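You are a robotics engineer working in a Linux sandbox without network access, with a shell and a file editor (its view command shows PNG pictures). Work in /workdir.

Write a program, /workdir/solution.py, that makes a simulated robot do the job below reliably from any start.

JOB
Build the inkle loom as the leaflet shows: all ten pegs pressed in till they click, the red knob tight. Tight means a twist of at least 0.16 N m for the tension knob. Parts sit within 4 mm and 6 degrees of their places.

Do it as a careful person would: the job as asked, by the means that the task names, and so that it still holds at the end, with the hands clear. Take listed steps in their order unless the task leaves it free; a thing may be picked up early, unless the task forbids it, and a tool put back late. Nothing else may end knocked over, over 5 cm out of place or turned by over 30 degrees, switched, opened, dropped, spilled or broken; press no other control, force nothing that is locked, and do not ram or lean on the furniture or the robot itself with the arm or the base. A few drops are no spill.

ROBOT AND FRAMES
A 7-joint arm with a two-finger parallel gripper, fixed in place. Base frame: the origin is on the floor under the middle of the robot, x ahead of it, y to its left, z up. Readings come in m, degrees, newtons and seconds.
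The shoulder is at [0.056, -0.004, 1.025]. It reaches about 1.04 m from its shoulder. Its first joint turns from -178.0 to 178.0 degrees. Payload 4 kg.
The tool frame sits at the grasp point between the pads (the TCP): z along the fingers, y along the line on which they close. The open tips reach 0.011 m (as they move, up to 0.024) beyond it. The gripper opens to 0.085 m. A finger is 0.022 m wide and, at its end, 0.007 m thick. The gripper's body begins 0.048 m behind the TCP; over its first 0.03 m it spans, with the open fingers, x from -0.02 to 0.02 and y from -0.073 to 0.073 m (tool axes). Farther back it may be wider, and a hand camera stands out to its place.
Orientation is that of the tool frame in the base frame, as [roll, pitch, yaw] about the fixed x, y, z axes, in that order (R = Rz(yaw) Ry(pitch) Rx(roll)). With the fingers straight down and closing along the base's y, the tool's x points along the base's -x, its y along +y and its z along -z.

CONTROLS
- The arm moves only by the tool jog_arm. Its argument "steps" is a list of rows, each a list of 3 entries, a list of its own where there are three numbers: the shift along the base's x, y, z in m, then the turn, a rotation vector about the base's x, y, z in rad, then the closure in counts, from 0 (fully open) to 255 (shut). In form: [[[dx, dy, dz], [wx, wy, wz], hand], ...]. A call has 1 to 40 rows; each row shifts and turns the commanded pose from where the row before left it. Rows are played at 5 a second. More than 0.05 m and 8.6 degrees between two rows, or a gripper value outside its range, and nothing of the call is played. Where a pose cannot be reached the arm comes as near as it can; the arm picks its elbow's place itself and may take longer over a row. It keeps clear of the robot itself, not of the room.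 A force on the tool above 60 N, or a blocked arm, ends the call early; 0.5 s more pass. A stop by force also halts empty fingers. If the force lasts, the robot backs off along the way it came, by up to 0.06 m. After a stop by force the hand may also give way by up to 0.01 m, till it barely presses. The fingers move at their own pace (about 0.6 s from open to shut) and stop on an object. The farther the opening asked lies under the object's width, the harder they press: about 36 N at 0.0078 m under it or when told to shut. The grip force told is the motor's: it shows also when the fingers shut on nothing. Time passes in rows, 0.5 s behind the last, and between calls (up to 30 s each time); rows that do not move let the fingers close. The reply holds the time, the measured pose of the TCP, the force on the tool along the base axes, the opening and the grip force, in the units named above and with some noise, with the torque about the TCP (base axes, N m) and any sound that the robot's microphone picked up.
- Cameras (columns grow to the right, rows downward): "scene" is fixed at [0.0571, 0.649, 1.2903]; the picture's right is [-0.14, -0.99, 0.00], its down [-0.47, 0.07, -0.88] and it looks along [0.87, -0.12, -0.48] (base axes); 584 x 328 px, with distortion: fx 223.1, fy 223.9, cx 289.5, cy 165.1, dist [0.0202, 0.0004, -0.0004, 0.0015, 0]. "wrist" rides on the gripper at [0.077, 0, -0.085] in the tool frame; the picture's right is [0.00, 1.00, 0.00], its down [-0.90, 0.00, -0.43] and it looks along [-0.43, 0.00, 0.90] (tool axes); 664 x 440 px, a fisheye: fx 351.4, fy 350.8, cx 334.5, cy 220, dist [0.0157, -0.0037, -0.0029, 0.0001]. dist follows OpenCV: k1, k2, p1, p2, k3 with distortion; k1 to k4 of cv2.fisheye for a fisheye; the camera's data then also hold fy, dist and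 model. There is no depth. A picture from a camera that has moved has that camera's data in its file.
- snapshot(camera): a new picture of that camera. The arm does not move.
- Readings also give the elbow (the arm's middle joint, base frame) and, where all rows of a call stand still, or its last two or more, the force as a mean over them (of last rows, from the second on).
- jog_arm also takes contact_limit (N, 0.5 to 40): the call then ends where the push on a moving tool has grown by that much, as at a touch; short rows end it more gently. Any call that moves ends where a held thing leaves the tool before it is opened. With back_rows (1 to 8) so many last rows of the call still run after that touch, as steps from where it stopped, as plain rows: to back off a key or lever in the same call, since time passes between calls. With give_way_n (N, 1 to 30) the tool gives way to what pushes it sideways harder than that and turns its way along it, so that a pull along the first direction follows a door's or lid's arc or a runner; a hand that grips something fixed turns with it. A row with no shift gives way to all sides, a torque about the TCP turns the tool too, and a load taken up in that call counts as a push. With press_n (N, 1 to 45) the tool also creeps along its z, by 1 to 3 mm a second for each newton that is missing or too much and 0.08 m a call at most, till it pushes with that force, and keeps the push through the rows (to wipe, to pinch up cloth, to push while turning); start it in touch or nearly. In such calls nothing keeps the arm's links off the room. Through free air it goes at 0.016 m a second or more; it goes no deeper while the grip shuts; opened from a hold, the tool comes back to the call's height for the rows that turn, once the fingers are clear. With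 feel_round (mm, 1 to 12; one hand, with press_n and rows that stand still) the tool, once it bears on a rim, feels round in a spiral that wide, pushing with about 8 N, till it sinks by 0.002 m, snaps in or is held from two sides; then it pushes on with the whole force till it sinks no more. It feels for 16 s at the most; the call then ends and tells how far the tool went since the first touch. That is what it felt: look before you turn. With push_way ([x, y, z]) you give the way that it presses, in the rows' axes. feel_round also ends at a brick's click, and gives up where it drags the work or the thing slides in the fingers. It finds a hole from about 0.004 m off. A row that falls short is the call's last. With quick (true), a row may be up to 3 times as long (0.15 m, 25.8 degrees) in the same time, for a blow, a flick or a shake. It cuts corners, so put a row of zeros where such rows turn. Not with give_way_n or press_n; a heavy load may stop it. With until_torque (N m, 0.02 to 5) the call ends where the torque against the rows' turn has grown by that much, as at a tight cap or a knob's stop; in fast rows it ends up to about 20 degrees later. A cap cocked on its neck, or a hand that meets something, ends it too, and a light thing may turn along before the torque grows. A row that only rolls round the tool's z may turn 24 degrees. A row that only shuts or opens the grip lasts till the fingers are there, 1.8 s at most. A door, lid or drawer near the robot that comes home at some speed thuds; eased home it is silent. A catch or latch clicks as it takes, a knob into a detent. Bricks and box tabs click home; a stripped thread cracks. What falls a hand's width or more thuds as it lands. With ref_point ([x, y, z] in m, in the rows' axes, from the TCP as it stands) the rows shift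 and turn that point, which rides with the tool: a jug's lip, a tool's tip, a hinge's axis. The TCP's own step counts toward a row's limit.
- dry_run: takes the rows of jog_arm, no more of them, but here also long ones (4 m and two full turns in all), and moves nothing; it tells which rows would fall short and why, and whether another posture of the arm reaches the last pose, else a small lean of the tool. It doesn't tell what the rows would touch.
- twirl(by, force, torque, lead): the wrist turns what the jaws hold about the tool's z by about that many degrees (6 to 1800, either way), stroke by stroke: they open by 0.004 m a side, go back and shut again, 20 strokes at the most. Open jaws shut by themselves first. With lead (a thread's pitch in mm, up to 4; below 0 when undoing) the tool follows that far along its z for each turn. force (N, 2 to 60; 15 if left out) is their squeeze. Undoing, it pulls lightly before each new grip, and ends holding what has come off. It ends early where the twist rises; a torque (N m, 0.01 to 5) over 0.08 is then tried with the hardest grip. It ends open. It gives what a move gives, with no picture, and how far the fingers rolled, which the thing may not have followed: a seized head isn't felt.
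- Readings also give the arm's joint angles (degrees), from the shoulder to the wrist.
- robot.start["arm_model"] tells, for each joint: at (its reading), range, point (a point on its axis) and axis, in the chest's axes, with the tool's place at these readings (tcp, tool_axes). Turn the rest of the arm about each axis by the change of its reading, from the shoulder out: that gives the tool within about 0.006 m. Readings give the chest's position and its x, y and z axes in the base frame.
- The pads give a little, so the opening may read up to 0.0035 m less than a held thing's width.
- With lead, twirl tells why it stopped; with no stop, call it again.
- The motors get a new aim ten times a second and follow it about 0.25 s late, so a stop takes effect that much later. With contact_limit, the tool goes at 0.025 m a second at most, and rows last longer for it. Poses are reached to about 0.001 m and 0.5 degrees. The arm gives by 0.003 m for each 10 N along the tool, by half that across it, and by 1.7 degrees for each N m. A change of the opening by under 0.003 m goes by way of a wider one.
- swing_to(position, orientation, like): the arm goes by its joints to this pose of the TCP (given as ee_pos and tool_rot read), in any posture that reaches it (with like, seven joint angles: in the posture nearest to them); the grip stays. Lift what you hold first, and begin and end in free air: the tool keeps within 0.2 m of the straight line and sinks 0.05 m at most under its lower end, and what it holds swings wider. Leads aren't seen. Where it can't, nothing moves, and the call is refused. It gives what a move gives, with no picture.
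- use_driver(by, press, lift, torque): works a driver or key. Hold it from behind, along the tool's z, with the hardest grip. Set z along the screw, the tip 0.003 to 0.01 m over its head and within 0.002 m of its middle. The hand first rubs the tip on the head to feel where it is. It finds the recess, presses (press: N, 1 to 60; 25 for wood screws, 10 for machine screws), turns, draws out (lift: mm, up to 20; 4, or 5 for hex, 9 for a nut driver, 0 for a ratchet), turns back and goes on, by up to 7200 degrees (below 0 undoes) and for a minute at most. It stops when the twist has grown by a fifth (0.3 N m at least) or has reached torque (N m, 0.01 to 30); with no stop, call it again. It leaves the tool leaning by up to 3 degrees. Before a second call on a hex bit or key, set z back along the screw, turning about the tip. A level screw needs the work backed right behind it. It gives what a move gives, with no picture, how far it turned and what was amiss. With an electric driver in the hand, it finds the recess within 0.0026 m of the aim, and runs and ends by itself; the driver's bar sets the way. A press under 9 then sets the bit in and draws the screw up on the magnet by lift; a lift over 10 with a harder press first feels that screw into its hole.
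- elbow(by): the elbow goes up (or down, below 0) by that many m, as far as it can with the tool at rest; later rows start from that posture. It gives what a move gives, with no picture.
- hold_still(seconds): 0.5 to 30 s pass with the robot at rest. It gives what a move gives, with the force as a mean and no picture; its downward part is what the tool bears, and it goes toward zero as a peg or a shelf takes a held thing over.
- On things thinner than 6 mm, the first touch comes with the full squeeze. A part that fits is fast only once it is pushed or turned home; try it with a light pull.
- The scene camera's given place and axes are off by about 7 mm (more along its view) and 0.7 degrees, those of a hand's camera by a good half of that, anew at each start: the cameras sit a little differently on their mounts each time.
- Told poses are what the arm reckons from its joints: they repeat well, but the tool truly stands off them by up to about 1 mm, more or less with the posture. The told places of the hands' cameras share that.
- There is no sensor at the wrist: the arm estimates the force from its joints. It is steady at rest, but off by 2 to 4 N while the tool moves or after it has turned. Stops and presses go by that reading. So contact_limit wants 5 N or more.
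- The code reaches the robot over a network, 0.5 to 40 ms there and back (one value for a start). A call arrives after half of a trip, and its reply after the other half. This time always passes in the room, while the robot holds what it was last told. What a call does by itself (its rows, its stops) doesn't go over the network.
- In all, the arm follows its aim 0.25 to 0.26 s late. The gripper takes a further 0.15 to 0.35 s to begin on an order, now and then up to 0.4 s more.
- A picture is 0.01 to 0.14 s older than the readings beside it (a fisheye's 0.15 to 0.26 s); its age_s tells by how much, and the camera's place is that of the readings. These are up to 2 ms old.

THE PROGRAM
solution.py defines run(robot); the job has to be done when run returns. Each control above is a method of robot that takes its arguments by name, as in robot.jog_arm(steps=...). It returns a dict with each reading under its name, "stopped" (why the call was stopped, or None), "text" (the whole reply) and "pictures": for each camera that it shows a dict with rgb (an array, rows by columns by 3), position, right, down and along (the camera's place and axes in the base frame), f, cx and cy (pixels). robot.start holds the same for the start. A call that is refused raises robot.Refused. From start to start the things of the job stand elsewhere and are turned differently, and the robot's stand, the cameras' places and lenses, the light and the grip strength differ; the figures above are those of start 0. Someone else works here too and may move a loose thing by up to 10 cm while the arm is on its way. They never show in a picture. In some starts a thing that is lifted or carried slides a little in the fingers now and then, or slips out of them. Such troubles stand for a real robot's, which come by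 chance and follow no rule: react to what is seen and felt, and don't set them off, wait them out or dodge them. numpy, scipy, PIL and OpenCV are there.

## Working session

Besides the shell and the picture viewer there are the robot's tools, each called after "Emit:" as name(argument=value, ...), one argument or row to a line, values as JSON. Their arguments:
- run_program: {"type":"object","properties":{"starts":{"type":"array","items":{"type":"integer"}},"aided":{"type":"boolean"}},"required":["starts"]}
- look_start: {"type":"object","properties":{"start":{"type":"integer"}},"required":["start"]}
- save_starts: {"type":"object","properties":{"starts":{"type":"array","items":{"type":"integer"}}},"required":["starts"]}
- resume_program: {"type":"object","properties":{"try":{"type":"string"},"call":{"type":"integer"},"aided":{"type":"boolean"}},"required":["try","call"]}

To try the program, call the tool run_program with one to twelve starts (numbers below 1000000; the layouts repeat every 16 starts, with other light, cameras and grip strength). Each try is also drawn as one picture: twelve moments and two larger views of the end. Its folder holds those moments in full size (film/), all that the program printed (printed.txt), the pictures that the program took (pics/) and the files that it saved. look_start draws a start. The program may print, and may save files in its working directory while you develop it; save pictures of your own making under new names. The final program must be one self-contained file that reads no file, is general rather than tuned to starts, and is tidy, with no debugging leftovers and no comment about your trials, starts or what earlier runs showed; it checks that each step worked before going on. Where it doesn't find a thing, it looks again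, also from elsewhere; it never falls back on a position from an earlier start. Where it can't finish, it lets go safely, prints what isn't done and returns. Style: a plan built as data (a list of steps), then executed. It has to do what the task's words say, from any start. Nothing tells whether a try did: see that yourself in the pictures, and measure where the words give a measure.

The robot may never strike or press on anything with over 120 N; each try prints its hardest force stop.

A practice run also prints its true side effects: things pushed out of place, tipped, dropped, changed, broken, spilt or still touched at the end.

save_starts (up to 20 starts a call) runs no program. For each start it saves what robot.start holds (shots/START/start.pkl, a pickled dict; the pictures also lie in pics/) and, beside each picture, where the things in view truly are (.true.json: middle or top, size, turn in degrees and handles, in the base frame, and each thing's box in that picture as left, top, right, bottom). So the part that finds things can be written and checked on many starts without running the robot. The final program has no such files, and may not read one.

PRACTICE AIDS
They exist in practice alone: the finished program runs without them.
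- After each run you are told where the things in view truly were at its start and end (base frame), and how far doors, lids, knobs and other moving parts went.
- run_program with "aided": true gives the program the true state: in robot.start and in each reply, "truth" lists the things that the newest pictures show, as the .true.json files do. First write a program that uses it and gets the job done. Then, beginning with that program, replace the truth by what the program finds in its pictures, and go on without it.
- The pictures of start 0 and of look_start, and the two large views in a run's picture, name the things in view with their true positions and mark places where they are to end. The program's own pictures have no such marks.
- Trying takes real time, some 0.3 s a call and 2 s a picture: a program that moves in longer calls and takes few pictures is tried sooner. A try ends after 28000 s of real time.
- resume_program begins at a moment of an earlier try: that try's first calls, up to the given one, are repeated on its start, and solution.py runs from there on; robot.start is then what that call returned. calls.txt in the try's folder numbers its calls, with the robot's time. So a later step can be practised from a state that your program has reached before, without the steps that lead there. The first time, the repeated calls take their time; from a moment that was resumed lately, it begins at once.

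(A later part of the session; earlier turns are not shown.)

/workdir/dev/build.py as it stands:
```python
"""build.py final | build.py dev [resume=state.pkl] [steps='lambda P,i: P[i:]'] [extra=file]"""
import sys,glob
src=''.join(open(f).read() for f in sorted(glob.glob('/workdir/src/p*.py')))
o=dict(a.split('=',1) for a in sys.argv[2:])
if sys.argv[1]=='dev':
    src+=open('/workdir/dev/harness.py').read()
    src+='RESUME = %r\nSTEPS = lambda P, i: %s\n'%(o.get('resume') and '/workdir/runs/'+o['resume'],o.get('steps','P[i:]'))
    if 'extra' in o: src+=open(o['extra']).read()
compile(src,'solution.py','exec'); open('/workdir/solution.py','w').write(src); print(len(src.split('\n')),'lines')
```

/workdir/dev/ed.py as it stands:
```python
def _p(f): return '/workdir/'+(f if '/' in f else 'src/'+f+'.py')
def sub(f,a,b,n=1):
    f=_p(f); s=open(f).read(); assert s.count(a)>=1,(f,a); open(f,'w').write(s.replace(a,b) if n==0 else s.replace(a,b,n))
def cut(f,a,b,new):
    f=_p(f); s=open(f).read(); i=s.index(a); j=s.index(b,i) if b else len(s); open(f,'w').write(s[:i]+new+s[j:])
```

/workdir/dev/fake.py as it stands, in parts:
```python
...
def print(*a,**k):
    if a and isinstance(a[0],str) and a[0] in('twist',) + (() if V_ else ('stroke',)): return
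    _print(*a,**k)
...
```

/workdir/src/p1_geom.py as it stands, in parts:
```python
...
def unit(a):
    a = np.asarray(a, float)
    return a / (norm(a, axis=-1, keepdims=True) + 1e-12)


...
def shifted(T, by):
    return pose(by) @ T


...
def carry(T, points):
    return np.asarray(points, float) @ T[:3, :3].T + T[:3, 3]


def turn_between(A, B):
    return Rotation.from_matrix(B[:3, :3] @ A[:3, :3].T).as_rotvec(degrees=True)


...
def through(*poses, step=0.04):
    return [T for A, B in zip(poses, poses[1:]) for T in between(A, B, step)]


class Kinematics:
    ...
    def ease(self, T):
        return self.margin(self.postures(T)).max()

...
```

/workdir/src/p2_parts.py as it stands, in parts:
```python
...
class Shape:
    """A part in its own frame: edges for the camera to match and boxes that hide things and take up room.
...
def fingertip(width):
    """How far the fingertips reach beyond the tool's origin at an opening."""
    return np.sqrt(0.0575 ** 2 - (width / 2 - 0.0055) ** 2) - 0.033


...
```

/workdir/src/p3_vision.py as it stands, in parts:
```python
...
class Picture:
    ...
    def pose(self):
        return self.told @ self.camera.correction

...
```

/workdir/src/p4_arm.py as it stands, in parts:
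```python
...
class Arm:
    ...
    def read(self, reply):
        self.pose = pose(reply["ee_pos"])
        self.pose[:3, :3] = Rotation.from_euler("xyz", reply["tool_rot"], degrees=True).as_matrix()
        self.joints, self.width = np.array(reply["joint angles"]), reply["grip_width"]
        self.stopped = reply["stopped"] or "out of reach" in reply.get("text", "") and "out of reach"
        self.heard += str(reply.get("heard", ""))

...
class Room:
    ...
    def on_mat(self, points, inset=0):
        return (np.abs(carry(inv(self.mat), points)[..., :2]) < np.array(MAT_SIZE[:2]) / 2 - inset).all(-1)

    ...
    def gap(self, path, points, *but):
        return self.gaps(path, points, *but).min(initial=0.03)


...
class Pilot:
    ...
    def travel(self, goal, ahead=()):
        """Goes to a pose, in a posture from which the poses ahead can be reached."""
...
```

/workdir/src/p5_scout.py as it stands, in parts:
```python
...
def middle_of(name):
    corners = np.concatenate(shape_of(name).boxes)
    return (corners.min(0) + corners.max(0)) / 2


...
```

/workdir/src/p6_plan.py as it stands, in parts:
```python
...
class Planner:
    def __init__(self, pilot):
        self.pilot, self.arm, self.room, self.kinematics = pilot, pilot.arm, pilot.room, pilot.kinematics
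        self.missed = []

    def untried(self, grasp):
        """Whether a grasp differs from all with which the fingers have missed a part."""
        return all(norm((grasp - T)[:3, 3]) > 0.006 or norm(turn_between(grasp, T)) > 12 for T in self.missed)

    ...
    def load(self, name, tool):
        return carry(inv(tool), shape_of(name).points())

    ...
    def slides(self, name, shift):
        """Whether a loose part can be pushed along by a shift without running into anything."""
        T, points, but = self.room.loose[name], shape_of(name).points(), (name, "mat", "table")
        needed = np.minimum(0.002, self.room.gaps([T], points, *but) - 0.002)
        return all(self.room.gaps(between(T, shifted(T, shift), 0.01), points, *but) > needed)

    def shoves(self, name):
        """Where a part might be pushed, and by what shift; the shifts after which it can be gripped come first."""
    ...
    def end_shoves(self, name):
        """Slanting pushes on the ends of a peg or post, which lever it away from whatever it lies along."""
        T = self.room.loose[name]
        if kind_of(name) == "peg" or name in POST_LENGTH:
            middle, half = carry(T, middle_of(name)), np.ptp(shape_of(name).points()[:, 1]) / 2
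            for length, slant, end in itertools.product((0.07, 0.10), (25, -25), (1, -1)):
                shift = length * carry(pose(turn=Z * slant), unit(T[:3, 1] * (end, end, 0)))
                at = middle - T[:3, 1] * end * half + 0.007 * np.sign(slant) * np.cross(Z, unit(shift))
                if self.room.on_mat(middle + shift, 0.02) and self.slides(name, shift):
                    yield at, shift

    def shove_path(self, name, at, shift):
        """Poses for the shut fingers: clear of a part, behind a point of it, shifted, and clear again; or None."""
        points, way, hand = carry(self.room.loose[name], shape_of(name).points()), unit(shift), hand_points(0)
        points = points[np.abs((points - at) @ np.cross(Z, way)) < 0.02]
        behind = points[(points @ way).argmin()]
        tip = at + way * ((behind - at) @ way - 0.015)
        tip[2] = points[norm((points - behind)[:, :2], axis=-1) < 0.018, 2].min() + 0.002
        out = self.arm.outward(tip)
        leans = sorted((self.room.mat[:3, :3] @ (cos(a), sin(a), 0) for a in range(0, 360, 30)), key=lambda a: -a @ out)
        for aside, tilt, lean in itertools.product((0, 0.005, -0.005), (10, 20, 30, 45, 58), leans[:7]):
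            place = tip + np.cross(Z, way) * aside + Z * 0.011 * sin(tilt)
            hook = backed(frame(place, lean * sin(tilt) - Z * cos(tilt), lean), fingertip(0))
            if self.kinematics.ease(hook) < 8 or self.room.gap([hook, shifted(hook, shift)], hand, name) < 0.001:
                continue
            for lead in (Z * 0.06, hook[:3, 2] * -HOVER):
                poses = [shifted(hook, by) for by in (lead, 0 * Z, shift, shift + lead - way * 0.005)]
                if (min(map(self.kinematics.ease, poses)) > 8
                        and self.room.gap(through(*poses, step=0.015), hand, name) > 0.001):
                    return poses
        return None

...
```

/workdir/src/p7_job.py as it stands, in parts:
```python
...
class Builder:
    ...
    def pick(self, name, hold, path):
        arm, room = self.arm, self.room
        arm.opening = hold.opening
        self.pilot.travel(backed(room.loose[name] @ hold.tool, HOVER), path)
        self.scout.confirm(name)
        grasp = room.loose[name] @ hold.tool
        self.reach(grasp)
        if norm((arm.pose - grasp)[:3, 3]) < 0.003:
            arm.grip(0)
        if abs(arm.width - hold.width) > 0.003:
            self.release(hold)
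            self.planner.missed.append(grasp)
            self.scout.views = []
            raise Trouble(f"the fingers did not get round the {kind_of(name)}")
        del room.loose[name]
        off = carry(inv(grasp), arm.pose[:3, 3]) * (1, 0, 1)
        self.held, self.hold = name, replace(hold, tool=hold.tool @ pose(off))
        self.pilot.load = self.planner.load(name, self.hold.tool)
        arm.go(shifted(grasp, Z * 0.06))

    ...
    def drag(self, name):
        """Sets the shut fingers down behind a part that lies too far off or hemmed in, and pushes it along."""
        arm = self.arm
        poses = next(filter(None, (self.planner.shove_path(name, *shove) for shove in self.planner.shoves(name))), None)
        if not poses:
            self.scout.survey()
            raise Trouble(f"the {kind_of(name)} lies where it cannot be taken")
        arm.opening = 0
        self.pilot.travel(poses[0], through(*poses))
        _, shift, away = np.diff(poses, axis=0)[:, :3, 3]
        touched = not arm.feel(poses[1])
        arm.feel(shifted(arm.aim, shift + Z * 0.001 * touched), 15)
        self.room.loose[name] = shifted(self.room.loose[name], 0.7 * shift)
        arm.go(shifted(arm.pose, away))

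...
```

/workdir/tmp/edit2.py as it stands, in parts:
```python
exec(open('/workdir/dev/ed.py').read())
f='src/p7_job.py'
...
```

```bash
cd /workdir; cat > tmp/ed62.py <<'EOF'
exec(open('/workdir/dev/ed.py').read())
sub('p6_plan','''        """Slanting pushes on the ends of a peg or post, which lever it away from whatever it lies along."""''',
'''        """Pushes on the ends of a peg or post, straight or slanting away from whatever it lies along."""''')
sub('p6_plan','''            for length, slant, end in itertools.product((0.07, 0.10), (25, -25), (1, -1)):
                shift = length * carry(pose(turn=Z * slant), unit(T[:3, 1] * (end, end, 0)))
                at = middle - T[:3, 1] * end * half + 0.007 * np.sign(slant) * np.cross(Z, unit(shift))
                if self.room.on_mat(middle + shift, 0.02) and self.slides(name, shift):
                    yield at, shift
''','''            for slant, length, end in itertools.product((4, -4, 10, -10, 18, -18), (0.10, 0.07, 0.05), (1, -1)):
                shift = length * carry(pose(turn=Z * slant), unit(T[:3, 1] * (end, end, 0)))
                if self.room.on_mat(middle + shift, 0.02) and self.slides(name, shift):
                    yield middle - T[:3, 1] * end * half, shift
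''')
sub('p6_plan','''            if self.kinematics.ease(hook) < 8 or self.room.gap([hook, shifted(hook, shift)], hand, name) < 0.001:
                continue
''','''            if (not self.untried(hook) or self.kinematics.ease(hook) < 8
                    or self.room.gap([hook, shifted(hook, shift)], hand, name) < 0.001):
                continue
''')
sub('p6_plan','''"""Whether a grasp differs from all with which the fingers have missed a part."""
        return all(norm((grasp - T)[:3, 3]) > 0.006 or norm(turn_between(grasp, T)) > 12 for T in self.missed)''',
'''"""Whether a pose of the tool differs from all that have been spent on a missed grasp or on a push."""
        return all(norm((tool - T)[:3, 3]) > 0.006 or norm(turn_between(tool, T)) > 12 for T in self.spent)''')
sub('p6_plan','def untried(self, grasp):','def untried(self, tool):')
sub('p6_plan','self.missed = []','self.spent = []')
sub('p7_job','self.planner.missed.append(grasp)','self.planner.spent.append(grasp)')
sub('p7_job','''        arm.opening = 0
        self.pilot.travel(poses[0], through(*poses))
        _, shift''','''        arm.opening = 0
        self.planner.spent.append(poses[1])
        self.pilot.travel(poses[0], through(*poses))
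        _, shift''')
EOF
python3 tmp/ed62.py; grep -n missed src/*.py dev/*.py; cat dev/harness.py; ls runs/061*/ | head; nproc
```

```text
src/p6_plan.py:90:        """Whether a pose of the tool differs from all that have been spent on a missed grasp or on a push."""


# ======================= development harness (not part of the final program)
import sys, pickle, time, traceback, inspect
sys.stdout = open('log.txt', 'w', buffering=1)
np.set_printoptions(precision=1, suppress=True, linewidth=220)
_U = np.array([1, -1, 0]) / 2 ** .5; _V = np.array([1, 1, 0]) / 2 ** .5
uvz = lambda x: np.array([x @ _U, x @ _V, x[2]])
D = dict(calls=0, pics=0, truth=[], trace=[], t=0, seen={})
_TN = {'block': 'tension block', 'washer': 'brass washer', 'knob': 'tension knob', 'peg': 'warp peg', 'base': 'loom base'}
_MID = {'block': (0, -0.030, 0), 'peg': (0, -0.0295, 0), 'base': (0, 0, 0), 'mat': (0, 0, 0), 'hole': (0, 0, 0)}
class Logged:
    def __init__(s, robot): s.r = robot; s.start = robot.start; s.Refused = robot.Refused
    def __getattr__(s, name):
        def call(**kw):
            t0 = D['t']
            try: r = getattr(s.r, name)(**kw)
            except s.Refused as e:
                D['calls'] += 1; print('    REFUSED', name, e); raise
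            D['calls'] += 1; D['t'] = r.get('time', t0); D['now'] = r.get('truth', []); D['text'] = r.get('text', '').replace(chr(10), ' | ')[:700]; D['gf'] = r.get('gripper_force')
            if name == 'snapshot':
                D['pics'] += 1; D['truth'] = r.get('truth', [])
            else:
                opts = {k: v for k, v in kw.items() if k not in ('steps', 'position', 'orientation')}
                who = [f.function for f in inspect.stack(0)[1:7] if f.function not in ('play', 'run', 'go', 'call', '<lambda>')][:2]
                if who[0] != 'picture' or r['stopped']:
                    print('    c%d t%.1f %s %s n%d' % (D['calls'], D['t'], name if name != 'jog_arm' else '', '<'.join(who), len(kw.get('steps', []))), opts or '', uvz(np.array(r['ee_pos'])) * 1000, 'F', uvz(np.array(r.get('mean force', r['force']))), 'w%.1f' % (r['grip_width'] * 1000), 'q', np.round(r['joint angles']).astype(int), r.get('heard', ''), (r['stopped'] or '')[:90], 'SHORT ' + r['text'].split('out of reach')[1][:200] if 'out of reach' in r['text'] else '')
            return r
        return call
_picture = Arm.picture
def picture(self):
    before = self.aim; p = _picture(self); print('    pic', D['pics'], 'off', uvz(self.pose[:3, 3] - before[:3, 3]) * 1000, '%.2f' % norm(turn_between(before, self.pose))); p.id = D['pics']; p.truth = D['truth']
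    D['trace'].append(('pic', p.id, p.tool, p.width, p.truth)); return p
Arm.picture = picture
def _err(kind, T, truth):
    c = carry(T, _MID[kind] if kind in _MID else middle_of(kind))
    ts = [t for t in truth if t['name'] == _TN.get(kind, kind)]
    if not ts: return ''
    t = min(ts, key=lambda t: norm(c - t['centre']))
    return 'err %s yaw %.1f/%.0f tilt %.1f/%.0f' % (uvz(c - t['centre']) * 1000, np.degrees(np.arctan2(T[1, 0], T[0, 0])), t['yaw'], tilt_of(T), t['tilt'])
_KIND = {id(v): k for k, v in SHAPES.items()}
_fit = fit
def fit(shape, start, pictures, slack, reaches=(8, 4, 2, 1), others=(), about=np.eye(4), calibrate=False):
    before = pictures[0].camera.correction.copy()
    f = _fit(shape, start, pictures, slack, reaches, others, about, calibrate)
    who = sys._getframe(1).f_code.co_name; kind = _KIND[id(shape)]
    D['trace'].append(('fit', who, kind, start, [p.id for p in pictures], slack, reaches, [(_KIND[id(s)], T) for s, T in others], about, calibrate, before, f.pose, f.support))
    if who not in ('<genexpr>', '<listcomp>', 'best_fit'):
        m = inv(start) @ f.pose
        print('  fit#%d' % (len(D['trace']) - 1), who, kind, [p.id for p in pictures], 'sup %.2f n%d' % (f.support, f.count), 'moved', uvz(carry(f.pose, about[:3, 3]) - carry(start, about[:3, 3])) * 1000, turn_between(np.eye(4), m), _err(kind, f.pose, pictures[-1].truth) if kind != 'base' else 'at %s yaw %.2f' % (uvz(f.pose[:3, 3]) * 1000, np.degrees(np.arctan2(f.pose[1, 0], f.pose[0, 0]))))
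    if calibrate: print('  correction', pictures[0].camera.correction[:3, 3] * 1000, turn_between(np.eye(4), pictures[0].camera.correction) * 10)
    return f
_recognise = Scout.recognise
def recognise(self, name, pictures, around, span, count=1, anyhow=False):
    t0 = time.process_time(); found = _recognise(self, name, pictures, around, span, count, anyhow); kind = kind_of(name); others = self.room.things(name)
    D['trace'].append(('recognise', kind, [p.id for p in pictures], around, span, [(_KIND[id(s)], T) for s, T in others], count, self.room.mat, pictures[0].camera.correction, found))
    print('  recognise#%d' % (len(D['trace']) - 1), kind, [p.id for p in pictures], len(found), 'of', count, 'cpu %.1f' % (time.process_time() - t0))
    for T in found:
        sup = [e[-1] for e in D['trace'] if e[0] == 'fit' and e[-2] is T]
        print('      ', carry(inv(self.room.base) @ T, middle_of(kind)) * 1000, 'sup %.2f' % sup[0] if sup else '', _err(kind, T, [t for p in pictures for t in p.truth]))
    return found
Scout.recognise = recognise
_pick = Builder.pick
def pick(self, name, hold, path):
    print('  pick', name, 'tilt', round(180 - tilt_of(hold.tool)), 'w', hold.width, 'cost', round(hold.cost)); _pick(self, name, hold, path)
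Builder.pick = pick
_trim = Arm.trim
def trim(self, *a):
    _trim(self, *a)
    if sys._getframe(1).f_code.co_name != 'twist_in' or not D['now']: return
    b = D['builder']; c = carry(b.in_hand()[1], (0, -0.0295, 0)); pegs = [t for t in D['now'] if t['name'] == 'warp peg']; posts = [t for t in D['now'] if t['name'].endswith('post')]
    if not pegs or not posts: return
    me = min(pegs, key=lambda t: norm(c - t['centre'])); post = min(posts, key=lambda t: abs((c - t['centre']) @ _U))
    L = carry(inv(b.room.base), [t['centre'] for t in pegs if t is not me] + [np.zeros(3)]) * 1000; m = carry(inv(b.room.base), me['centre']) * 1000
    P = L[(np.abs(L[:, 0] - m[0]) < 20) & (L[:, 2] > 10)]; P = P[np.argsort(-P[:, 2])]; p = carry(inv(b.room.base), post['centre']) * 1000; lean = 90 - post['tilt']
    if len(P) > 1: slope, hole = np.polyfit(np.round((m[2] - P[:, 2]) / 40), P, 1); lean = np.degrees(-slope[1] / 40)
    else: hole = p + (0, -37 + (m[2] - p[2]) * sin(lean), m[2] - p[2])
    print('    rel left', hole - m, 'lean %.1f' % lean, 'tilt', me['tilt'], 'post', p, 'bel', carry(inv(b.room.base), c) * 1000 - m)
Arm.trim = trim
def _save(b):
    for k, (s, T) in b.room.fixtures.items(): pass
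    return dict(base=b.room.base, mat=b.room.mat, loose=dict(b.room.loose), fitted=dict(b.room.fitted), fixtures={k: (s.boxes, T) for k, (s, T) in b.room.fixtures.items()}, correction=b.arm.camera.correction, green=b.arm.camera.green, surveys=b.scout.surveys, opening=b.arm.opening, held=b.held, aim=b.arm.aim, wound=b.wound, hold=b.hold and vars(b.hold))
def _load(b, s):
    b.room.base, b.room.mat, b.room.loose, b.room.fitted = s['base'], s['mat'], s['loose'], s['fitted']
    for k, (boxes, T) in s['fixtures'].items():
        sh = Shape(1); sh.boxes = boxes; b.room.fixtures[k] = sh, T
    b.arm.camera.correction, b.arm.camera.green, b.scout.surveys, b.arm.opening, b.held = s['correction'], s['green'], s['surveys'], s['opening'], s['held']
    b.wound = s.get('wound', 0)
    b.hold = s['hold'] and Hold(**s['hold'])
    if b.held: b.pilot.load = b.planner.load(b.held, b.hold.tool)
_attempt = attempt
def attempt(builder, step, refusal):
    D['builder'] = builder; D['step'] = FULL_PLAN.index(step) if step in FULL_PLAN else -1
    pickle.dump(dict(_save(builder), step=FULL_PLAN.index(step) if step in FULL_PLAN else -1, start=D['start']), open('state_%d.pkl' % D['calls'], 'wb'))
    print('STEP', FULL_PLAN.index(step) if step in FULL_PLAN else -1, step.words, 'call', D['calls'], 't', D['t'], 'cpu %.0f' % time.process_time())
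    return _attempt(builder, step, refusal)
_tinit = Trouble.__init__
def _trouble(self, *a):
    _tinit(self, *a); print('TROUBLE', 'c%d' % D['calls'], 'p%d' % D['pics'], *a)
Trouble.__init__ = _trouble
FULL_PLAN = list(PLAN)
def mark(b, step=-1):
    pickle.dump(dict(_save(b), step=step, start=D['start']), open('state_%d.pkl' % D['calls'], 'wb')); print('MARK call', D['calls'])
_run = run
def run(robot):
    global PLAN
    r = Logged(robot); D['start'] = robot.start
    if RESUME:
        st = pickle.load(open(RESUME, 'rb')); D['start'] = st['start']; D['calls'] = int(RESUME.split('_')[-1][:-4])
        r.start = st['start']; _init = Builder.__init__
        def init(self, rb):
            _init(self, rb); _load(self, st); self.arm.aim = st.get('aim', self.arm.aim); self.arm.play(still=1); self.arm.aim = st.get('aim', self.arm.pose)
        Builder.__init__ = init
    PLAN = STEPS(FULL_PLAN, st['step'] if RESUME else 0)
    try: _run(r)
    except Exception: traceback.print_exc(file=sys.stdout)
    finally:
        print('END t', D['t'], 'calls', D['calls'], 'pics', D['pics'], 'cpu %.0f' % time.process_time())
        pickle.dump(D['trace'], open('trace.pkl', 'wb'))
        if 'builder' in D: mark(D['builder'], D['step'] + 1)
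        L = open('log.txt').read().split('\n')
        sys.stdout = sys.__stdout__
        print('\n'.join(l[:90] for l in L if l.startswith(('TROUBLE', 'END', 'Not done', 'The loom', 'Traceback', 'FAILED')) and 'forced' not in l and 'does not sit' not in l or 'Error' in l))
calls.txt
film
film.png
log.txt
pics
printed.txt
solution.py
state_1216.pkl
state_874.pkl
trace.pkl
2
```

```bash
cd /workdir; sed -n 1,40p dev/fake.py | cut -c1-220; grep -n "recognise\|pick\|drag" runs/061_start310/log.txt | head -20 | cut -c1-200
```

```text
"""Kinematic stand-in for the robot with perfect sight: tests the planner on all layouts."""
import sys,glob,json,pickle,time
sys.path.insert(0,'/workdir/dev')
for f in sorted(glob.glob('/workdir/src/p*.py')): exec(compile(open(f).read(),f,'exec'))
np.set_printoptions(precision=3,suppress=True,linewidth=200)
U=np.array([1,-1,0])/2**.5; V=np.array([1,1,0])/2**.5
uvz=lambda x: np.array([x@U,x@V,x[2]])
NAMES={'tension block':'block','brass washer':'washer','tension knob':'knob'}
def layout(s,rng=None):
    d=json.load(open('/workdir/shots/%d/pics/000_scene.true.json'%s))['things']
    b=np.array([t for t in d if t['name']=='brass washer'][0]['centre'])-0.01*U+0.15*V; b[2]=0.785
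    base=pose(b,Z*-45); W={}
    for t in d:
        n=NAMES.get(t['name'],t['name'])
        if n not in REST_HEIGHT: continue
        T=pose(t['centre'],Z*t['yaw'])
        if t['tilt']>2:
            c=carry(inv(base),T[:3,3]); ax=U if c[1]<-0.2 else V
            if n=='tall post': ax=T[:3,0]*np.sign(T[:3,0]@V)
            T=turned(T,T[:3,3],ax*t['tilt'])
        off={'block':(0,-0.030,0)}.get(n,middle_of(n))
        W[n]=T@pose(-np.array(off))
    for i in range(10): W['peg %d'%i]=base@pose((-0.222-0.042*(i%5),-0.140+0.13*(i//5)+0.0295,-0.022))
    if rng is not None:
        room=Room(); room.base=base; room.lay_out(base@pose((0,-0.05,-0.034))); room.loose=W; room.note_cradles()
        n=rng.choice(['block','knob','short post','medium post','tall post'])
        for k in range(200):
            c=carry(W[n],middle_of(n))+np.r_[rng.uniform(-0.07,0.07,2),0]; c[2]=0.751+REST_HEIGHT[n]
            T=pose(c,Z*(np.degrees(np.arctan2(W[n][1,0],W[n][0,0]))+rng.uniform(-40,40)))@pose(-middle_of(n))
            if room.gap([T],shape_of(n).points(),n,'mat','table')>0.015 and carry(inv(base),c)[1]>-0.21: W[n]=T; break
    return base,W
class Fake:
    class Refused(Exception): pass
    def __init__(s,start,rng=None):
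        s.start=pickle.load(open('/workdir/shots/%d/start.pkl'%start,'rb')); s.k=Kinematics(s.start)
        s.q=np.array([s.start['joint angles']],float); s.T=s.k.forward(s.q)[0][0]; s.t=0; s.w=0.085; s.base,s.W=layout(start,rng); s.held=None; s.pics=0; s.swings=0; s.worst=99; s.b=None; s.drags=0;s.lays=0
    def reply(s,**k):
        return dict(ee_pos=s.T[:3,3].copy(),tool_rot=Rotation.from_matrix(s.T[:3,:3]).as_euler('xyz',degrees=True),grip_width=s.w,force=[0,0,0],ft_torque=[0,0,0],stopped=None,**{'joint angles':s.q[0]},**k)
    def jog_arm(s,steps,**kw):
        assert 1<=len(steps)<=40
13:  recognise#25 peg [1, 2, 3, 4, 5] 1 of 1 cpu 1.4
20:  recognise#49 peg [6, 7] 1 of 1 cpu 0.9
24:    c897 t1480.2  feel<drag n15 {'contact_limit': 9} [277.  568.7 775.9] F [ 0.1 -0.7  0.3] w0.0 q [  36   56   41  119 -124   61  140]   
25:    c898 t1484.4  feel<drag n18 {'contact_limit': 15} [213.1 538.7 775.9] F [ 1.   1.1 -0.5] w0.0 q [  42   55   41  131 -132   64  147]   
26:    c899 t1485.3  drag<fetch n2  [217.  540.7 836.4] F [ 0.4  0.1 -0.6] w0.0 q [  44   44   44  130 -122   57  140]   
32:  recognise#74 peg [8, 9] 1 of 1 cpu 0.8
36:    c907 t1525.8  feel<drag n16 {'contact_limit': 9} [276.9 570.4 777. ] F [-0.9  0.4  0. ] w0.0 q [  46   65   58  120 -125   74  130]   
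37:    c908 t1529.9  feel<drag n18 {'contact_limit': 15} [213.8 539.5 777.6] F [ 1.3  0.4 -1.7] w0.0 q [  52   64   57  131 -130   76  135]   
38:    c909 t1530.8  drag<fetch n2  [218.1 541.7 837.9] F [ 1.3 -0.5 -0.7] w0.0 q [  55   54   63  130 -120   71  130]   
44:  recognise#99 peg [10, 11] 1 of 1 cpu 0.9
48:    c917 t1572.0  feel<drag n16 {'contact_limit': 9} [276.8 570.  776.9] F [ 0.1 -0.8 -0.4] w0.0 q [  49   72   67  120 -126   83  123]   
49:    c918 t1576.1  feel<drag n18 {'contact_limit': 15} [213.8 538.9 777.7] F [0.1 0.2 0.9] w0.0 q [  57   71   67  131 -130   85  128]   
50:    c919 t1577.1  drag<fetch n2  [218.6 541.  837.8] F [-0.3  1.1  0. ] w0.0 q [  59   62   74  130 -119   81  123]   
56:  recognise#124 peg [12, 13] 1 of 1 cpu 0.7
60:    c927 t1615.9  feel<drag n16 {'contact_limit': 9} [276.6 569.9 777.4] F [-1.1 -0.4  0. ] w0.0 q [  50   72   68  120 -126   84  123]   
61:    c928 t1620.1  feel<drag n18 {'contact_limit': 15} [213.5 539.1 777.8] F [ 1.1  0.1 -0.3] w0.0 q [  57   72   68  131 -130   86  127]   
62:    c929 t1621.2  drag<fetch n2  [218.4 541.2 838.2] F [ 0.3 -0.3 -1.7] w0.0 q [  59   63   75  130 -120   83  122]   
68:  recognise#149 peg [14, 15] 1 of 1 cpu 0.8
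72:    c937 t1659.6  feel<drag n16 {'contact_limit': 9} [276.5 570.  776.9] F [-1.1  0.4  0.8] w0.0 q [  50   73   69  120 -127   84  122]   
73:    c938 t1663.9  feel<drag n18 {'contact_limit': 15} [214.2 539.3 777.3] F [-0.4 -0.6  1. ] w0.0 q [  58   72   68  131 -130   86  127]   
```

```bash
cd /workdir; sed -n 12,36p runs/061_start310/log.txt | cut -c1-200; cat > tmp/wall2.py <<'EOF'
import sys,pickle,time
src=open('/workdir/dev/fake.py').read().split("if __name__")[0]
exec(src); V_=False
s=pickle.load(open('/workdir/runs/061_start310/state_1216.pkl','rb'))
class R:
    start=s['start']
    class Refused(Exception): pass
b=Builder(R); room=b.room; P=b.planner
room.base,room.mat,room.loose,room.fitted=s['base'],s['mat'],s['loose'],s['fitted']
for k,(boxes,T) in s['fixtures'].items():
    sh=Shape(1); sh.boxes=boxes; room.fixtures[k]=sh,T
print(room.loose.keys(), 'base vs mat', turn_between(room.mat,room.base))
name=list(room.loose)[0]; T=inv(room.base)@room.loose[name]; print(carry(T,middle_of(name)),T[:3,1])
t=time.process_time(); n=0
for at,sh in P.shoves(name):
    p=P.shove_path(name,at,sh)
    if p:
        B=inv(room.base)
        print('at',carry(B,at),'tip',carry(B,p[1][:3,3]+p[1][:3,2]*fingertip(0)),'shift',B[:3,:3]@sh,'z',B[:3,:3]@p[1][:3,2],'cpu %.1f'%(time.process_time()-t),flush=True); n+=1
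        if n>5: break
EOF
timeout 200 python3 tmp/wall2.py
```

```text
    pic 5 off [-0.1  0.4  0.2] 0.05
  recognise#25 peg [1, 2, 3, 4, 5] 1 of 1 cpu 1.4
       [-128.9  -58.5  -26.8]  err [ 0.2  0.3 -1. ] yaw -133.7/47 tilt 0.0/90
    c890 t1446.1  try_route<travel n24  [185.3 568.4 856.4] F [-0.1 -1.3  1.8] w85.3 q [  77   63   80   92  -58   66 -151]   
    pic 6 off [ 0.1  0.1 -0.4] 0.20
    c893 t1448.8  try_route<travel n4  [223.7 538.2 850.4] F [-0.1 -0.8  1.1] w85.3 q [  50   42   51  108  -70   51 -106]   
    pic 7 off [-0.2  0.2  0. ] 0.12
  fit#28 refit peg [6, 7] sup 0.75 n243 moved [ 0.4  1.1 -0.4] [ 1.1  0.  -1.5] err [ 0.6  1.3 -1.4] yaw -135.3/47 tilt 1.1/90
  recognise#49 peg [6, 7] 1 of 1 cpu 0.9
       [-128.4  -56.6  -27.9]  err [ 0.8  2.2 -2.1] yaw -134.7/47 tilt 0.0/90
  fit#50 refit peg [6, 7] sup 0.74 n242 moved [-0.1 -0.8  0.6] [ 1.2  0.  -0.6] err [ 0.6  1.4 -1.4] yaw -135.4/47 tilt 1.2/90
    c896 t1476.7  try_route<travel n29  [276.9 568.8 836.3] F [1.6 0.6 1.8] w0.0 q [  38   47   44  119 -114   57  133]   
    c897 t1480.2  feel<drag n15 {'contact_limit': 9} [277.  568.7 775.9] F [ 0.1 -0.7  0.3] w0.0 q [  36   56   41  119 -124   61  140]   
    c898 t1484.4  feel<drag n18 {'contact_limit': 15} [213.1 538.7 775.9] F [ 1.   1.1 -0.5] w0.0 q [  42   55   41  131 -132   64  147]   
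    c899 t1485.3  drag<fetch n2  [217.  540.7 836.4] F [ 0.4  0.1 -0.6] w0.0 q [  44   44   44  130 -122   57  140]   
    c900 t1493.2  try_route<travel n30  [144.3 565.2 859.1] F [-0.5 -1.1 -0.6] w85.3 q [  78   70   87   82  -57   83 -153]   
    pic 8 off [-0.3  0.2  0.1] 0.15
    c903 t1495.8  try_route<travel n4  [190.2 534.9 855.8] F [-0.6 -1.4 -1.7] w85.3 q [  60   56   74   99  -71   79 -110]   
    pic 9 off [-0.2 -0.  -0.1] 0.07
  fit#53 refit peg [8, 9] sup 0.47 n276 moved [10.2 -2.6 -5. ] [-1.9 -0.   1. ] err [-33.6 -21.8  -6.4] yaw -134.3/47 tilt 1.9/90
  recognise#74 peg [8, 9] 1 of 1 cpu 0.8
       [-128.6  -57.2  -26.9]  err [ 0.5  1.6 -1. ] yaw -133.9/47 tilt 0.0/90
  fit#75 refit peg [8, 9] sup 0.75 n248 moved [-0.1 -0.3  0.3] [0.  0.  0.1] err [ 0.5  1.3 -0.7] yaw -133.9/47 tilt 0.0/90
    c906 t1522.0  try_route<travel n29  [277.2 570.2 836.3] F [-0.1  0.1  0. ] w0.0 q [  48   57   63  120 -116   72  124]   
    c907 t1525.8  feel<drag n16 {'contact_limit': 9} [276.9 570.4 777. ] F [-0.9  0.4  0. ] w0.0 q [  46   65   58  120 -125   74  130]   
dict_keys(['peg 0']) base vs mat [-0.005 -0.008 -0.524]
[-0.173 -0.081 -0.026] [ 0.999  0.038 -0.   ]
at [-0.173 -0.081 -0.026] tip [-0.228 -0.082 -0.029] shift [ 0.06   0.001 -0.   ] z [-0.002  0.174 -0.985] cpu 0.8
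at [-0.173 -0.081 -0.026] tip [-0.119 -0.081 -0.027] shift [-0.06  -0.001  0.   ] z [ 0.168  0.298 -0.94 ] cpu 0.8
at [-0.173 -0.081 -0.026] tip [-0.19  -0.053 -0.027] shift [ 0.03  -0.052 -0.   ] z [ 0.168  0.298 -0.94 ] cpu 0.9
at [-0.173 -0.081 -0.026] tip [-0.219 -0.055 -0.025] shift [ 0.052 -0.03  -0.   ] z [-0.005  0.5   -0.866] cpu 1.1
at [-0.173 -0.081 -0.026] tip [-0.119 -0.081 -0.027] shift [-0.1   -0.001  0.   ] z [ 0.168  0.298 -0.94 ] cpu 1.9
at [-0.173 -0.081 -0.026] tip [-0.19  -0.053 -0.027] shift [ 0.051 -0.086 -0.   ] z [ 0.168  0.298 -0.94 ] cpu 2.0
```

```bash
cd /workdir; sed -i 's|^name=list(room.loose)\[0\];|name=list(room.loose)[0]; room.loose[name]=room.base@pose((-0.1286,-0.0575,-0.0269),Z*-88.6)@pose(-middle_of(name));|' tmp/wall2.py; timeout 280 python3 tmp/wall2.py
```

```text
dict_keys(['peg 0']) base vs mat [-0.005 -0.008 -0.524]
[-0.129 -0.058 -0.027] [1.    0.024 0.   ]
at [-0.089 -0.057 -0.027] tip [-0.073 -0.058 -0.023] shift [-0.098 -0.02   0.   ] z [-0.008  0.848 -0.53 ] cpu 17.9
at [-0.089 -0.057 -0.027] tip [-0.073 -0.058 -0.023] shift [-0.069 -0.014  0.   ] z [-0.008  0.848 -0.53 ] cpu 18.4
at [-0.168 -0.058 -0.027] tip [-0.185 -0.054 -0.023] shift [ 0.096 -0.029 -0.   ] z [-0.008  0.848 -0.53 ] cpu 25.1
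at [-0.129 -0.057 -0.027] tip [-0.183 -0.063 -0.027] shift [ 0.06   0.001 -0.   ] z [-0.005  0.5   -0.866] cpu 27.2
at [-0.129 -0.057 -0.027] tip [-0.074 -0.057 -0.023] shift [-0.06  -0.001  0.   ] z [-0.008  0.848 -0.53 ] cpu 27.4
at [-0.129 -0.057 -0.027] tip [-0.183 -0.058 -0.023] shift [ 0.1    0.001 -0.   ] z [-0.008  0.848 -0.53 ] cpu 30.2
```

```bash
cd /workdir; echo "TRIES = 1" > tmp/one.py; python3 dev/build.py dev resume=059_start310/state_873.pkl 'steps=P[19:]' extra=tmp/one.py
```

```text
1936 lines
```

Emit:
resume_program(
  try="058_start310",
  call=873,
  aided=true,
)

```text
start 310: the program ran to its end; ended at 1660 s after 96 calls; force stops 0; side effects: none; picture: runs/062_start310/film.png
truly, at the start (base frame, m): short post middle [0.813, -0.046, 0.758], turned -135.0 degrees; tall post middle [0.93, -0.184, 0.758], turned -9.0 degrees; medium post middle [0.929, 0.05, 0.758], turned 65.0 degrees; tension block middle [0.638, 0.016, 0.762], turned -50.0 degrees; brass washer middle [0.605, 0.096, 0.76], turned -45.0 degrees; warp peg middle [0.329, 0.386, 0.763], turned -45.0 degrees; warp peg middle [0.359, 0.356, 0.763], turned -45.0 degrees; warp peg middle [0.388, 0.326, 0.763], turned -45.0 degrees; warp peg middle [0.418, 0.297, 0.763], turned -45.0 degrees; warp peg middle [0.448, 0.267, 0.763], turned -45.0 degrees; warp peg middle [0.421, 0.478, 0.763], turned -45.0 degrees; warp peg middle [0.451, 0.448, 0.763], turned -45.0 degrees; warp peg middle [0.48, 0.418, 0.763], turned -45.0 degrees; warp peg middle [0.51, 0.389, 0.763], turned -45.0 degrees; warp peg middle [0.54, 0.359, 0.763], turned -45.0 degrees; tension knob middle [0.75, 0.029, 0.759], turned 106.0 degrees
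truly, at the end (base frame, m): short post middle [0.62, 0.321, 0.816], turned -46.0 degrees; tall post middle [0.679, 0.259, 0.876], turned -46.0 degrees; medium post middle [0.809, 0.128, 0.836], turned -46.0 degrees; tension block middle [0.728, 0.172, 0.796], turned -46.0 degrees; warp peg middle [0.781, 0.101, 0.853], turned -46.0 degrees; warp peg middle [0.651, 0.232, 0.973], turned -46.0 degrees; warp peg middle [0.651, 0.232, 0.933], turned -45.0 degrees; warp peg middle [0.652, 0.233, 0.854], turned -46.0 degrees; warp peg middle [0.653, 0.233, 0.813], turned -45.0 degrees; warp peg middle [0.782, 0.101, 0.813], turned -46.0 degrees; warp peg middle [0.781, 0.1, 0.893], turned -26.0 degrees; warp peg middle [0.651, 0.232, 0.894], turned -46.0 degrees; warp peg middle [0.592, 0.294, 0.853], turned -46.0 degrees; warp peg middle [0.593, 0.294, 0.814], turned -46.0 degrees; tension knob middle [0.747, 0.193, 0.817], turned 13.0 degrees; loom base middle [0.701, 0.211, 0.784], turned -46.0 degrees
The loom is built.
END t 1660.4 calls 969 pics 19 cpu 57
```

```bash
cd /workdir; grep -n "recognise#\|err\b\|pick\|drag\|TROUBLE" runs/062_start310/log.txt | grep -v "fit#" | cut -c1-170 | head -50
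```

```text
13:  recognise#25 peg [1, 2, 3, 4, 5] 1 of 1 cpu 1.4
14:       [-129.1  -58.4  -28. ]  err [-0.   0.4 -2.2] yaw -134.2/47 tilt 0.0/90
20:  recognise#49 peg [6, 7] 1 of 1 cpu 0.7
21:       [-128.6  -56.8  -27.5]  err [ 0.5  2.  -1.7] yaw -134.6/47 tilt 0.0/90
24:    c897 t1482.8  feel<drag n15 {'contact_limit': 9} [272.8 568.5 772.9] F [0.1 0.9 0.1] w0.0 q [  37   69   47  125 -139   88  147]   
25:    c898 t1489.1  feel<drag n25 {'contact_limit': 15} [174.5 549.8 773.1] F [-1.3 -0.9  0. ] w0.0 q [  48   69   42  137 -150   91  152]   
26:    c899 t1490.0  drag<fetch n2  [180.2 550.3 832.5] F [-1.7 -1.   1.3] w0.0 q [  50   58   48  139 -142   84  149]   
32:  recognise#82 peg [8, 9] 1 of 1 cpu 0.9
33:       [-150.5  -58.3  -26.5]  err [ 0.5  1.6 -0.7] yaw -134.4/46 tilt 0.0/90
36:    c907 t1530.6  feel<drag n18 {'contact_limit': 9} [250.5 573.8 778.7] F [ 1.6  0.  -0.3] w0.0 q [  48   53   49  111 -100   48  110]   
37:    c908 t1533.7  feel<drag n13 {'contact_limit': 15} [200.5 569.9 779.6] F [0.6 1.4 2.6] w0.0 q [  55   52   49  116 -104   45  111]   
38:    c909 t1534.8  drag<fetch n2  [204.8 535.2 840.2] F [-0.6  0.8  0.3] w0.0 q [ 56  41  53 120 -93  44 107]   
44:  recognise#115 peg [10, 11] 1 of 1 cpu 0.9
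45:       [-183.3  -63.   -25.9]  err [ 0.9  1.  -0.1] yaw -123.8/56 tilt 0.0/90
47:  pick peg 0 tilt 30 w 0.014 cost 313
53:    c920 t1560.5  reach<pick n2  [107.3 574.3 798.1] F [-3.5 -1.5  1.2] w26.0 q [ 83  56  49  95 -14  39 106]   
55:    c922 t1563.6  grip<pick n1  [118.4 576.3 778.8] F [ 0.3 -0.1  0.5] w14.4 q [ 81  58  48  94 -15  37 106]   
56:    c923 t1564.6  pick<pick n2  [118.4 576.1 839.7] F [-0.1  0.3  1.9] w14.4 q [ 83  52  51  93 -13  43 108]   
69:  recognise#153 peg [14, 15] 1 of 1 cpu 1.0
70:       [ -36.4 -100.2  -26.6]  err [ 0.   0.8 -0.8] yaw -105.2/75 tilt 0.0/90
72:  pick peg 0 tilt 15 w 0.014 cost 60
78:    c941 t1605.6  reach<pick n2  [289.8 534.9 798.9] F [ 0.9 -0.6  0.1] w25.6 q [ 25  42   3  97  15  30 128]   
80:    c943 t1608.6  grip<pick n1  [294.8 537.  777.6] F [-0.1 -1.  -0.6] w14.4 q [ 25  45   3  97  16  27 128]   
81:    c944 t1609.6  pick<pick n2  [294.7 537.2 838.3] F [-0.4  0.1 -1.8] w14.4 q [ 24  39   2  95  14  35 131]   
```

View /workdir/runs/062_start310/film.png

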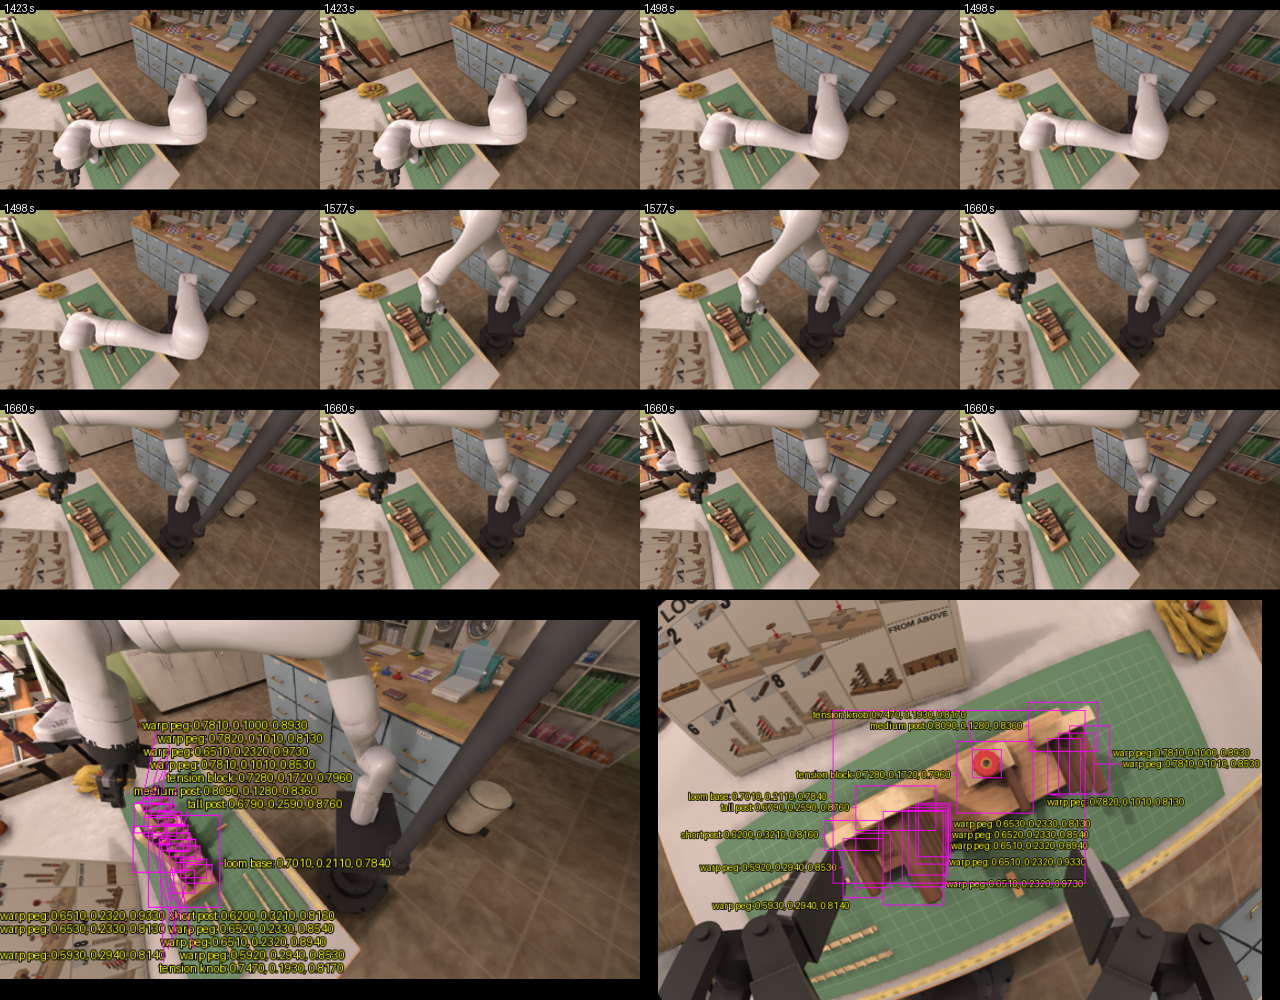

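```bash
cd /workdir; awk 'length>120' src/p*.py; python3 dev/build.py final; python3 -m pyflakes solution.py 2>&1 | head; cp solution.py tmp/final_063.py; cp -r src tmp/src_bak_063
```

```text
1810 lines
python3.13: No module named pyflakes
```

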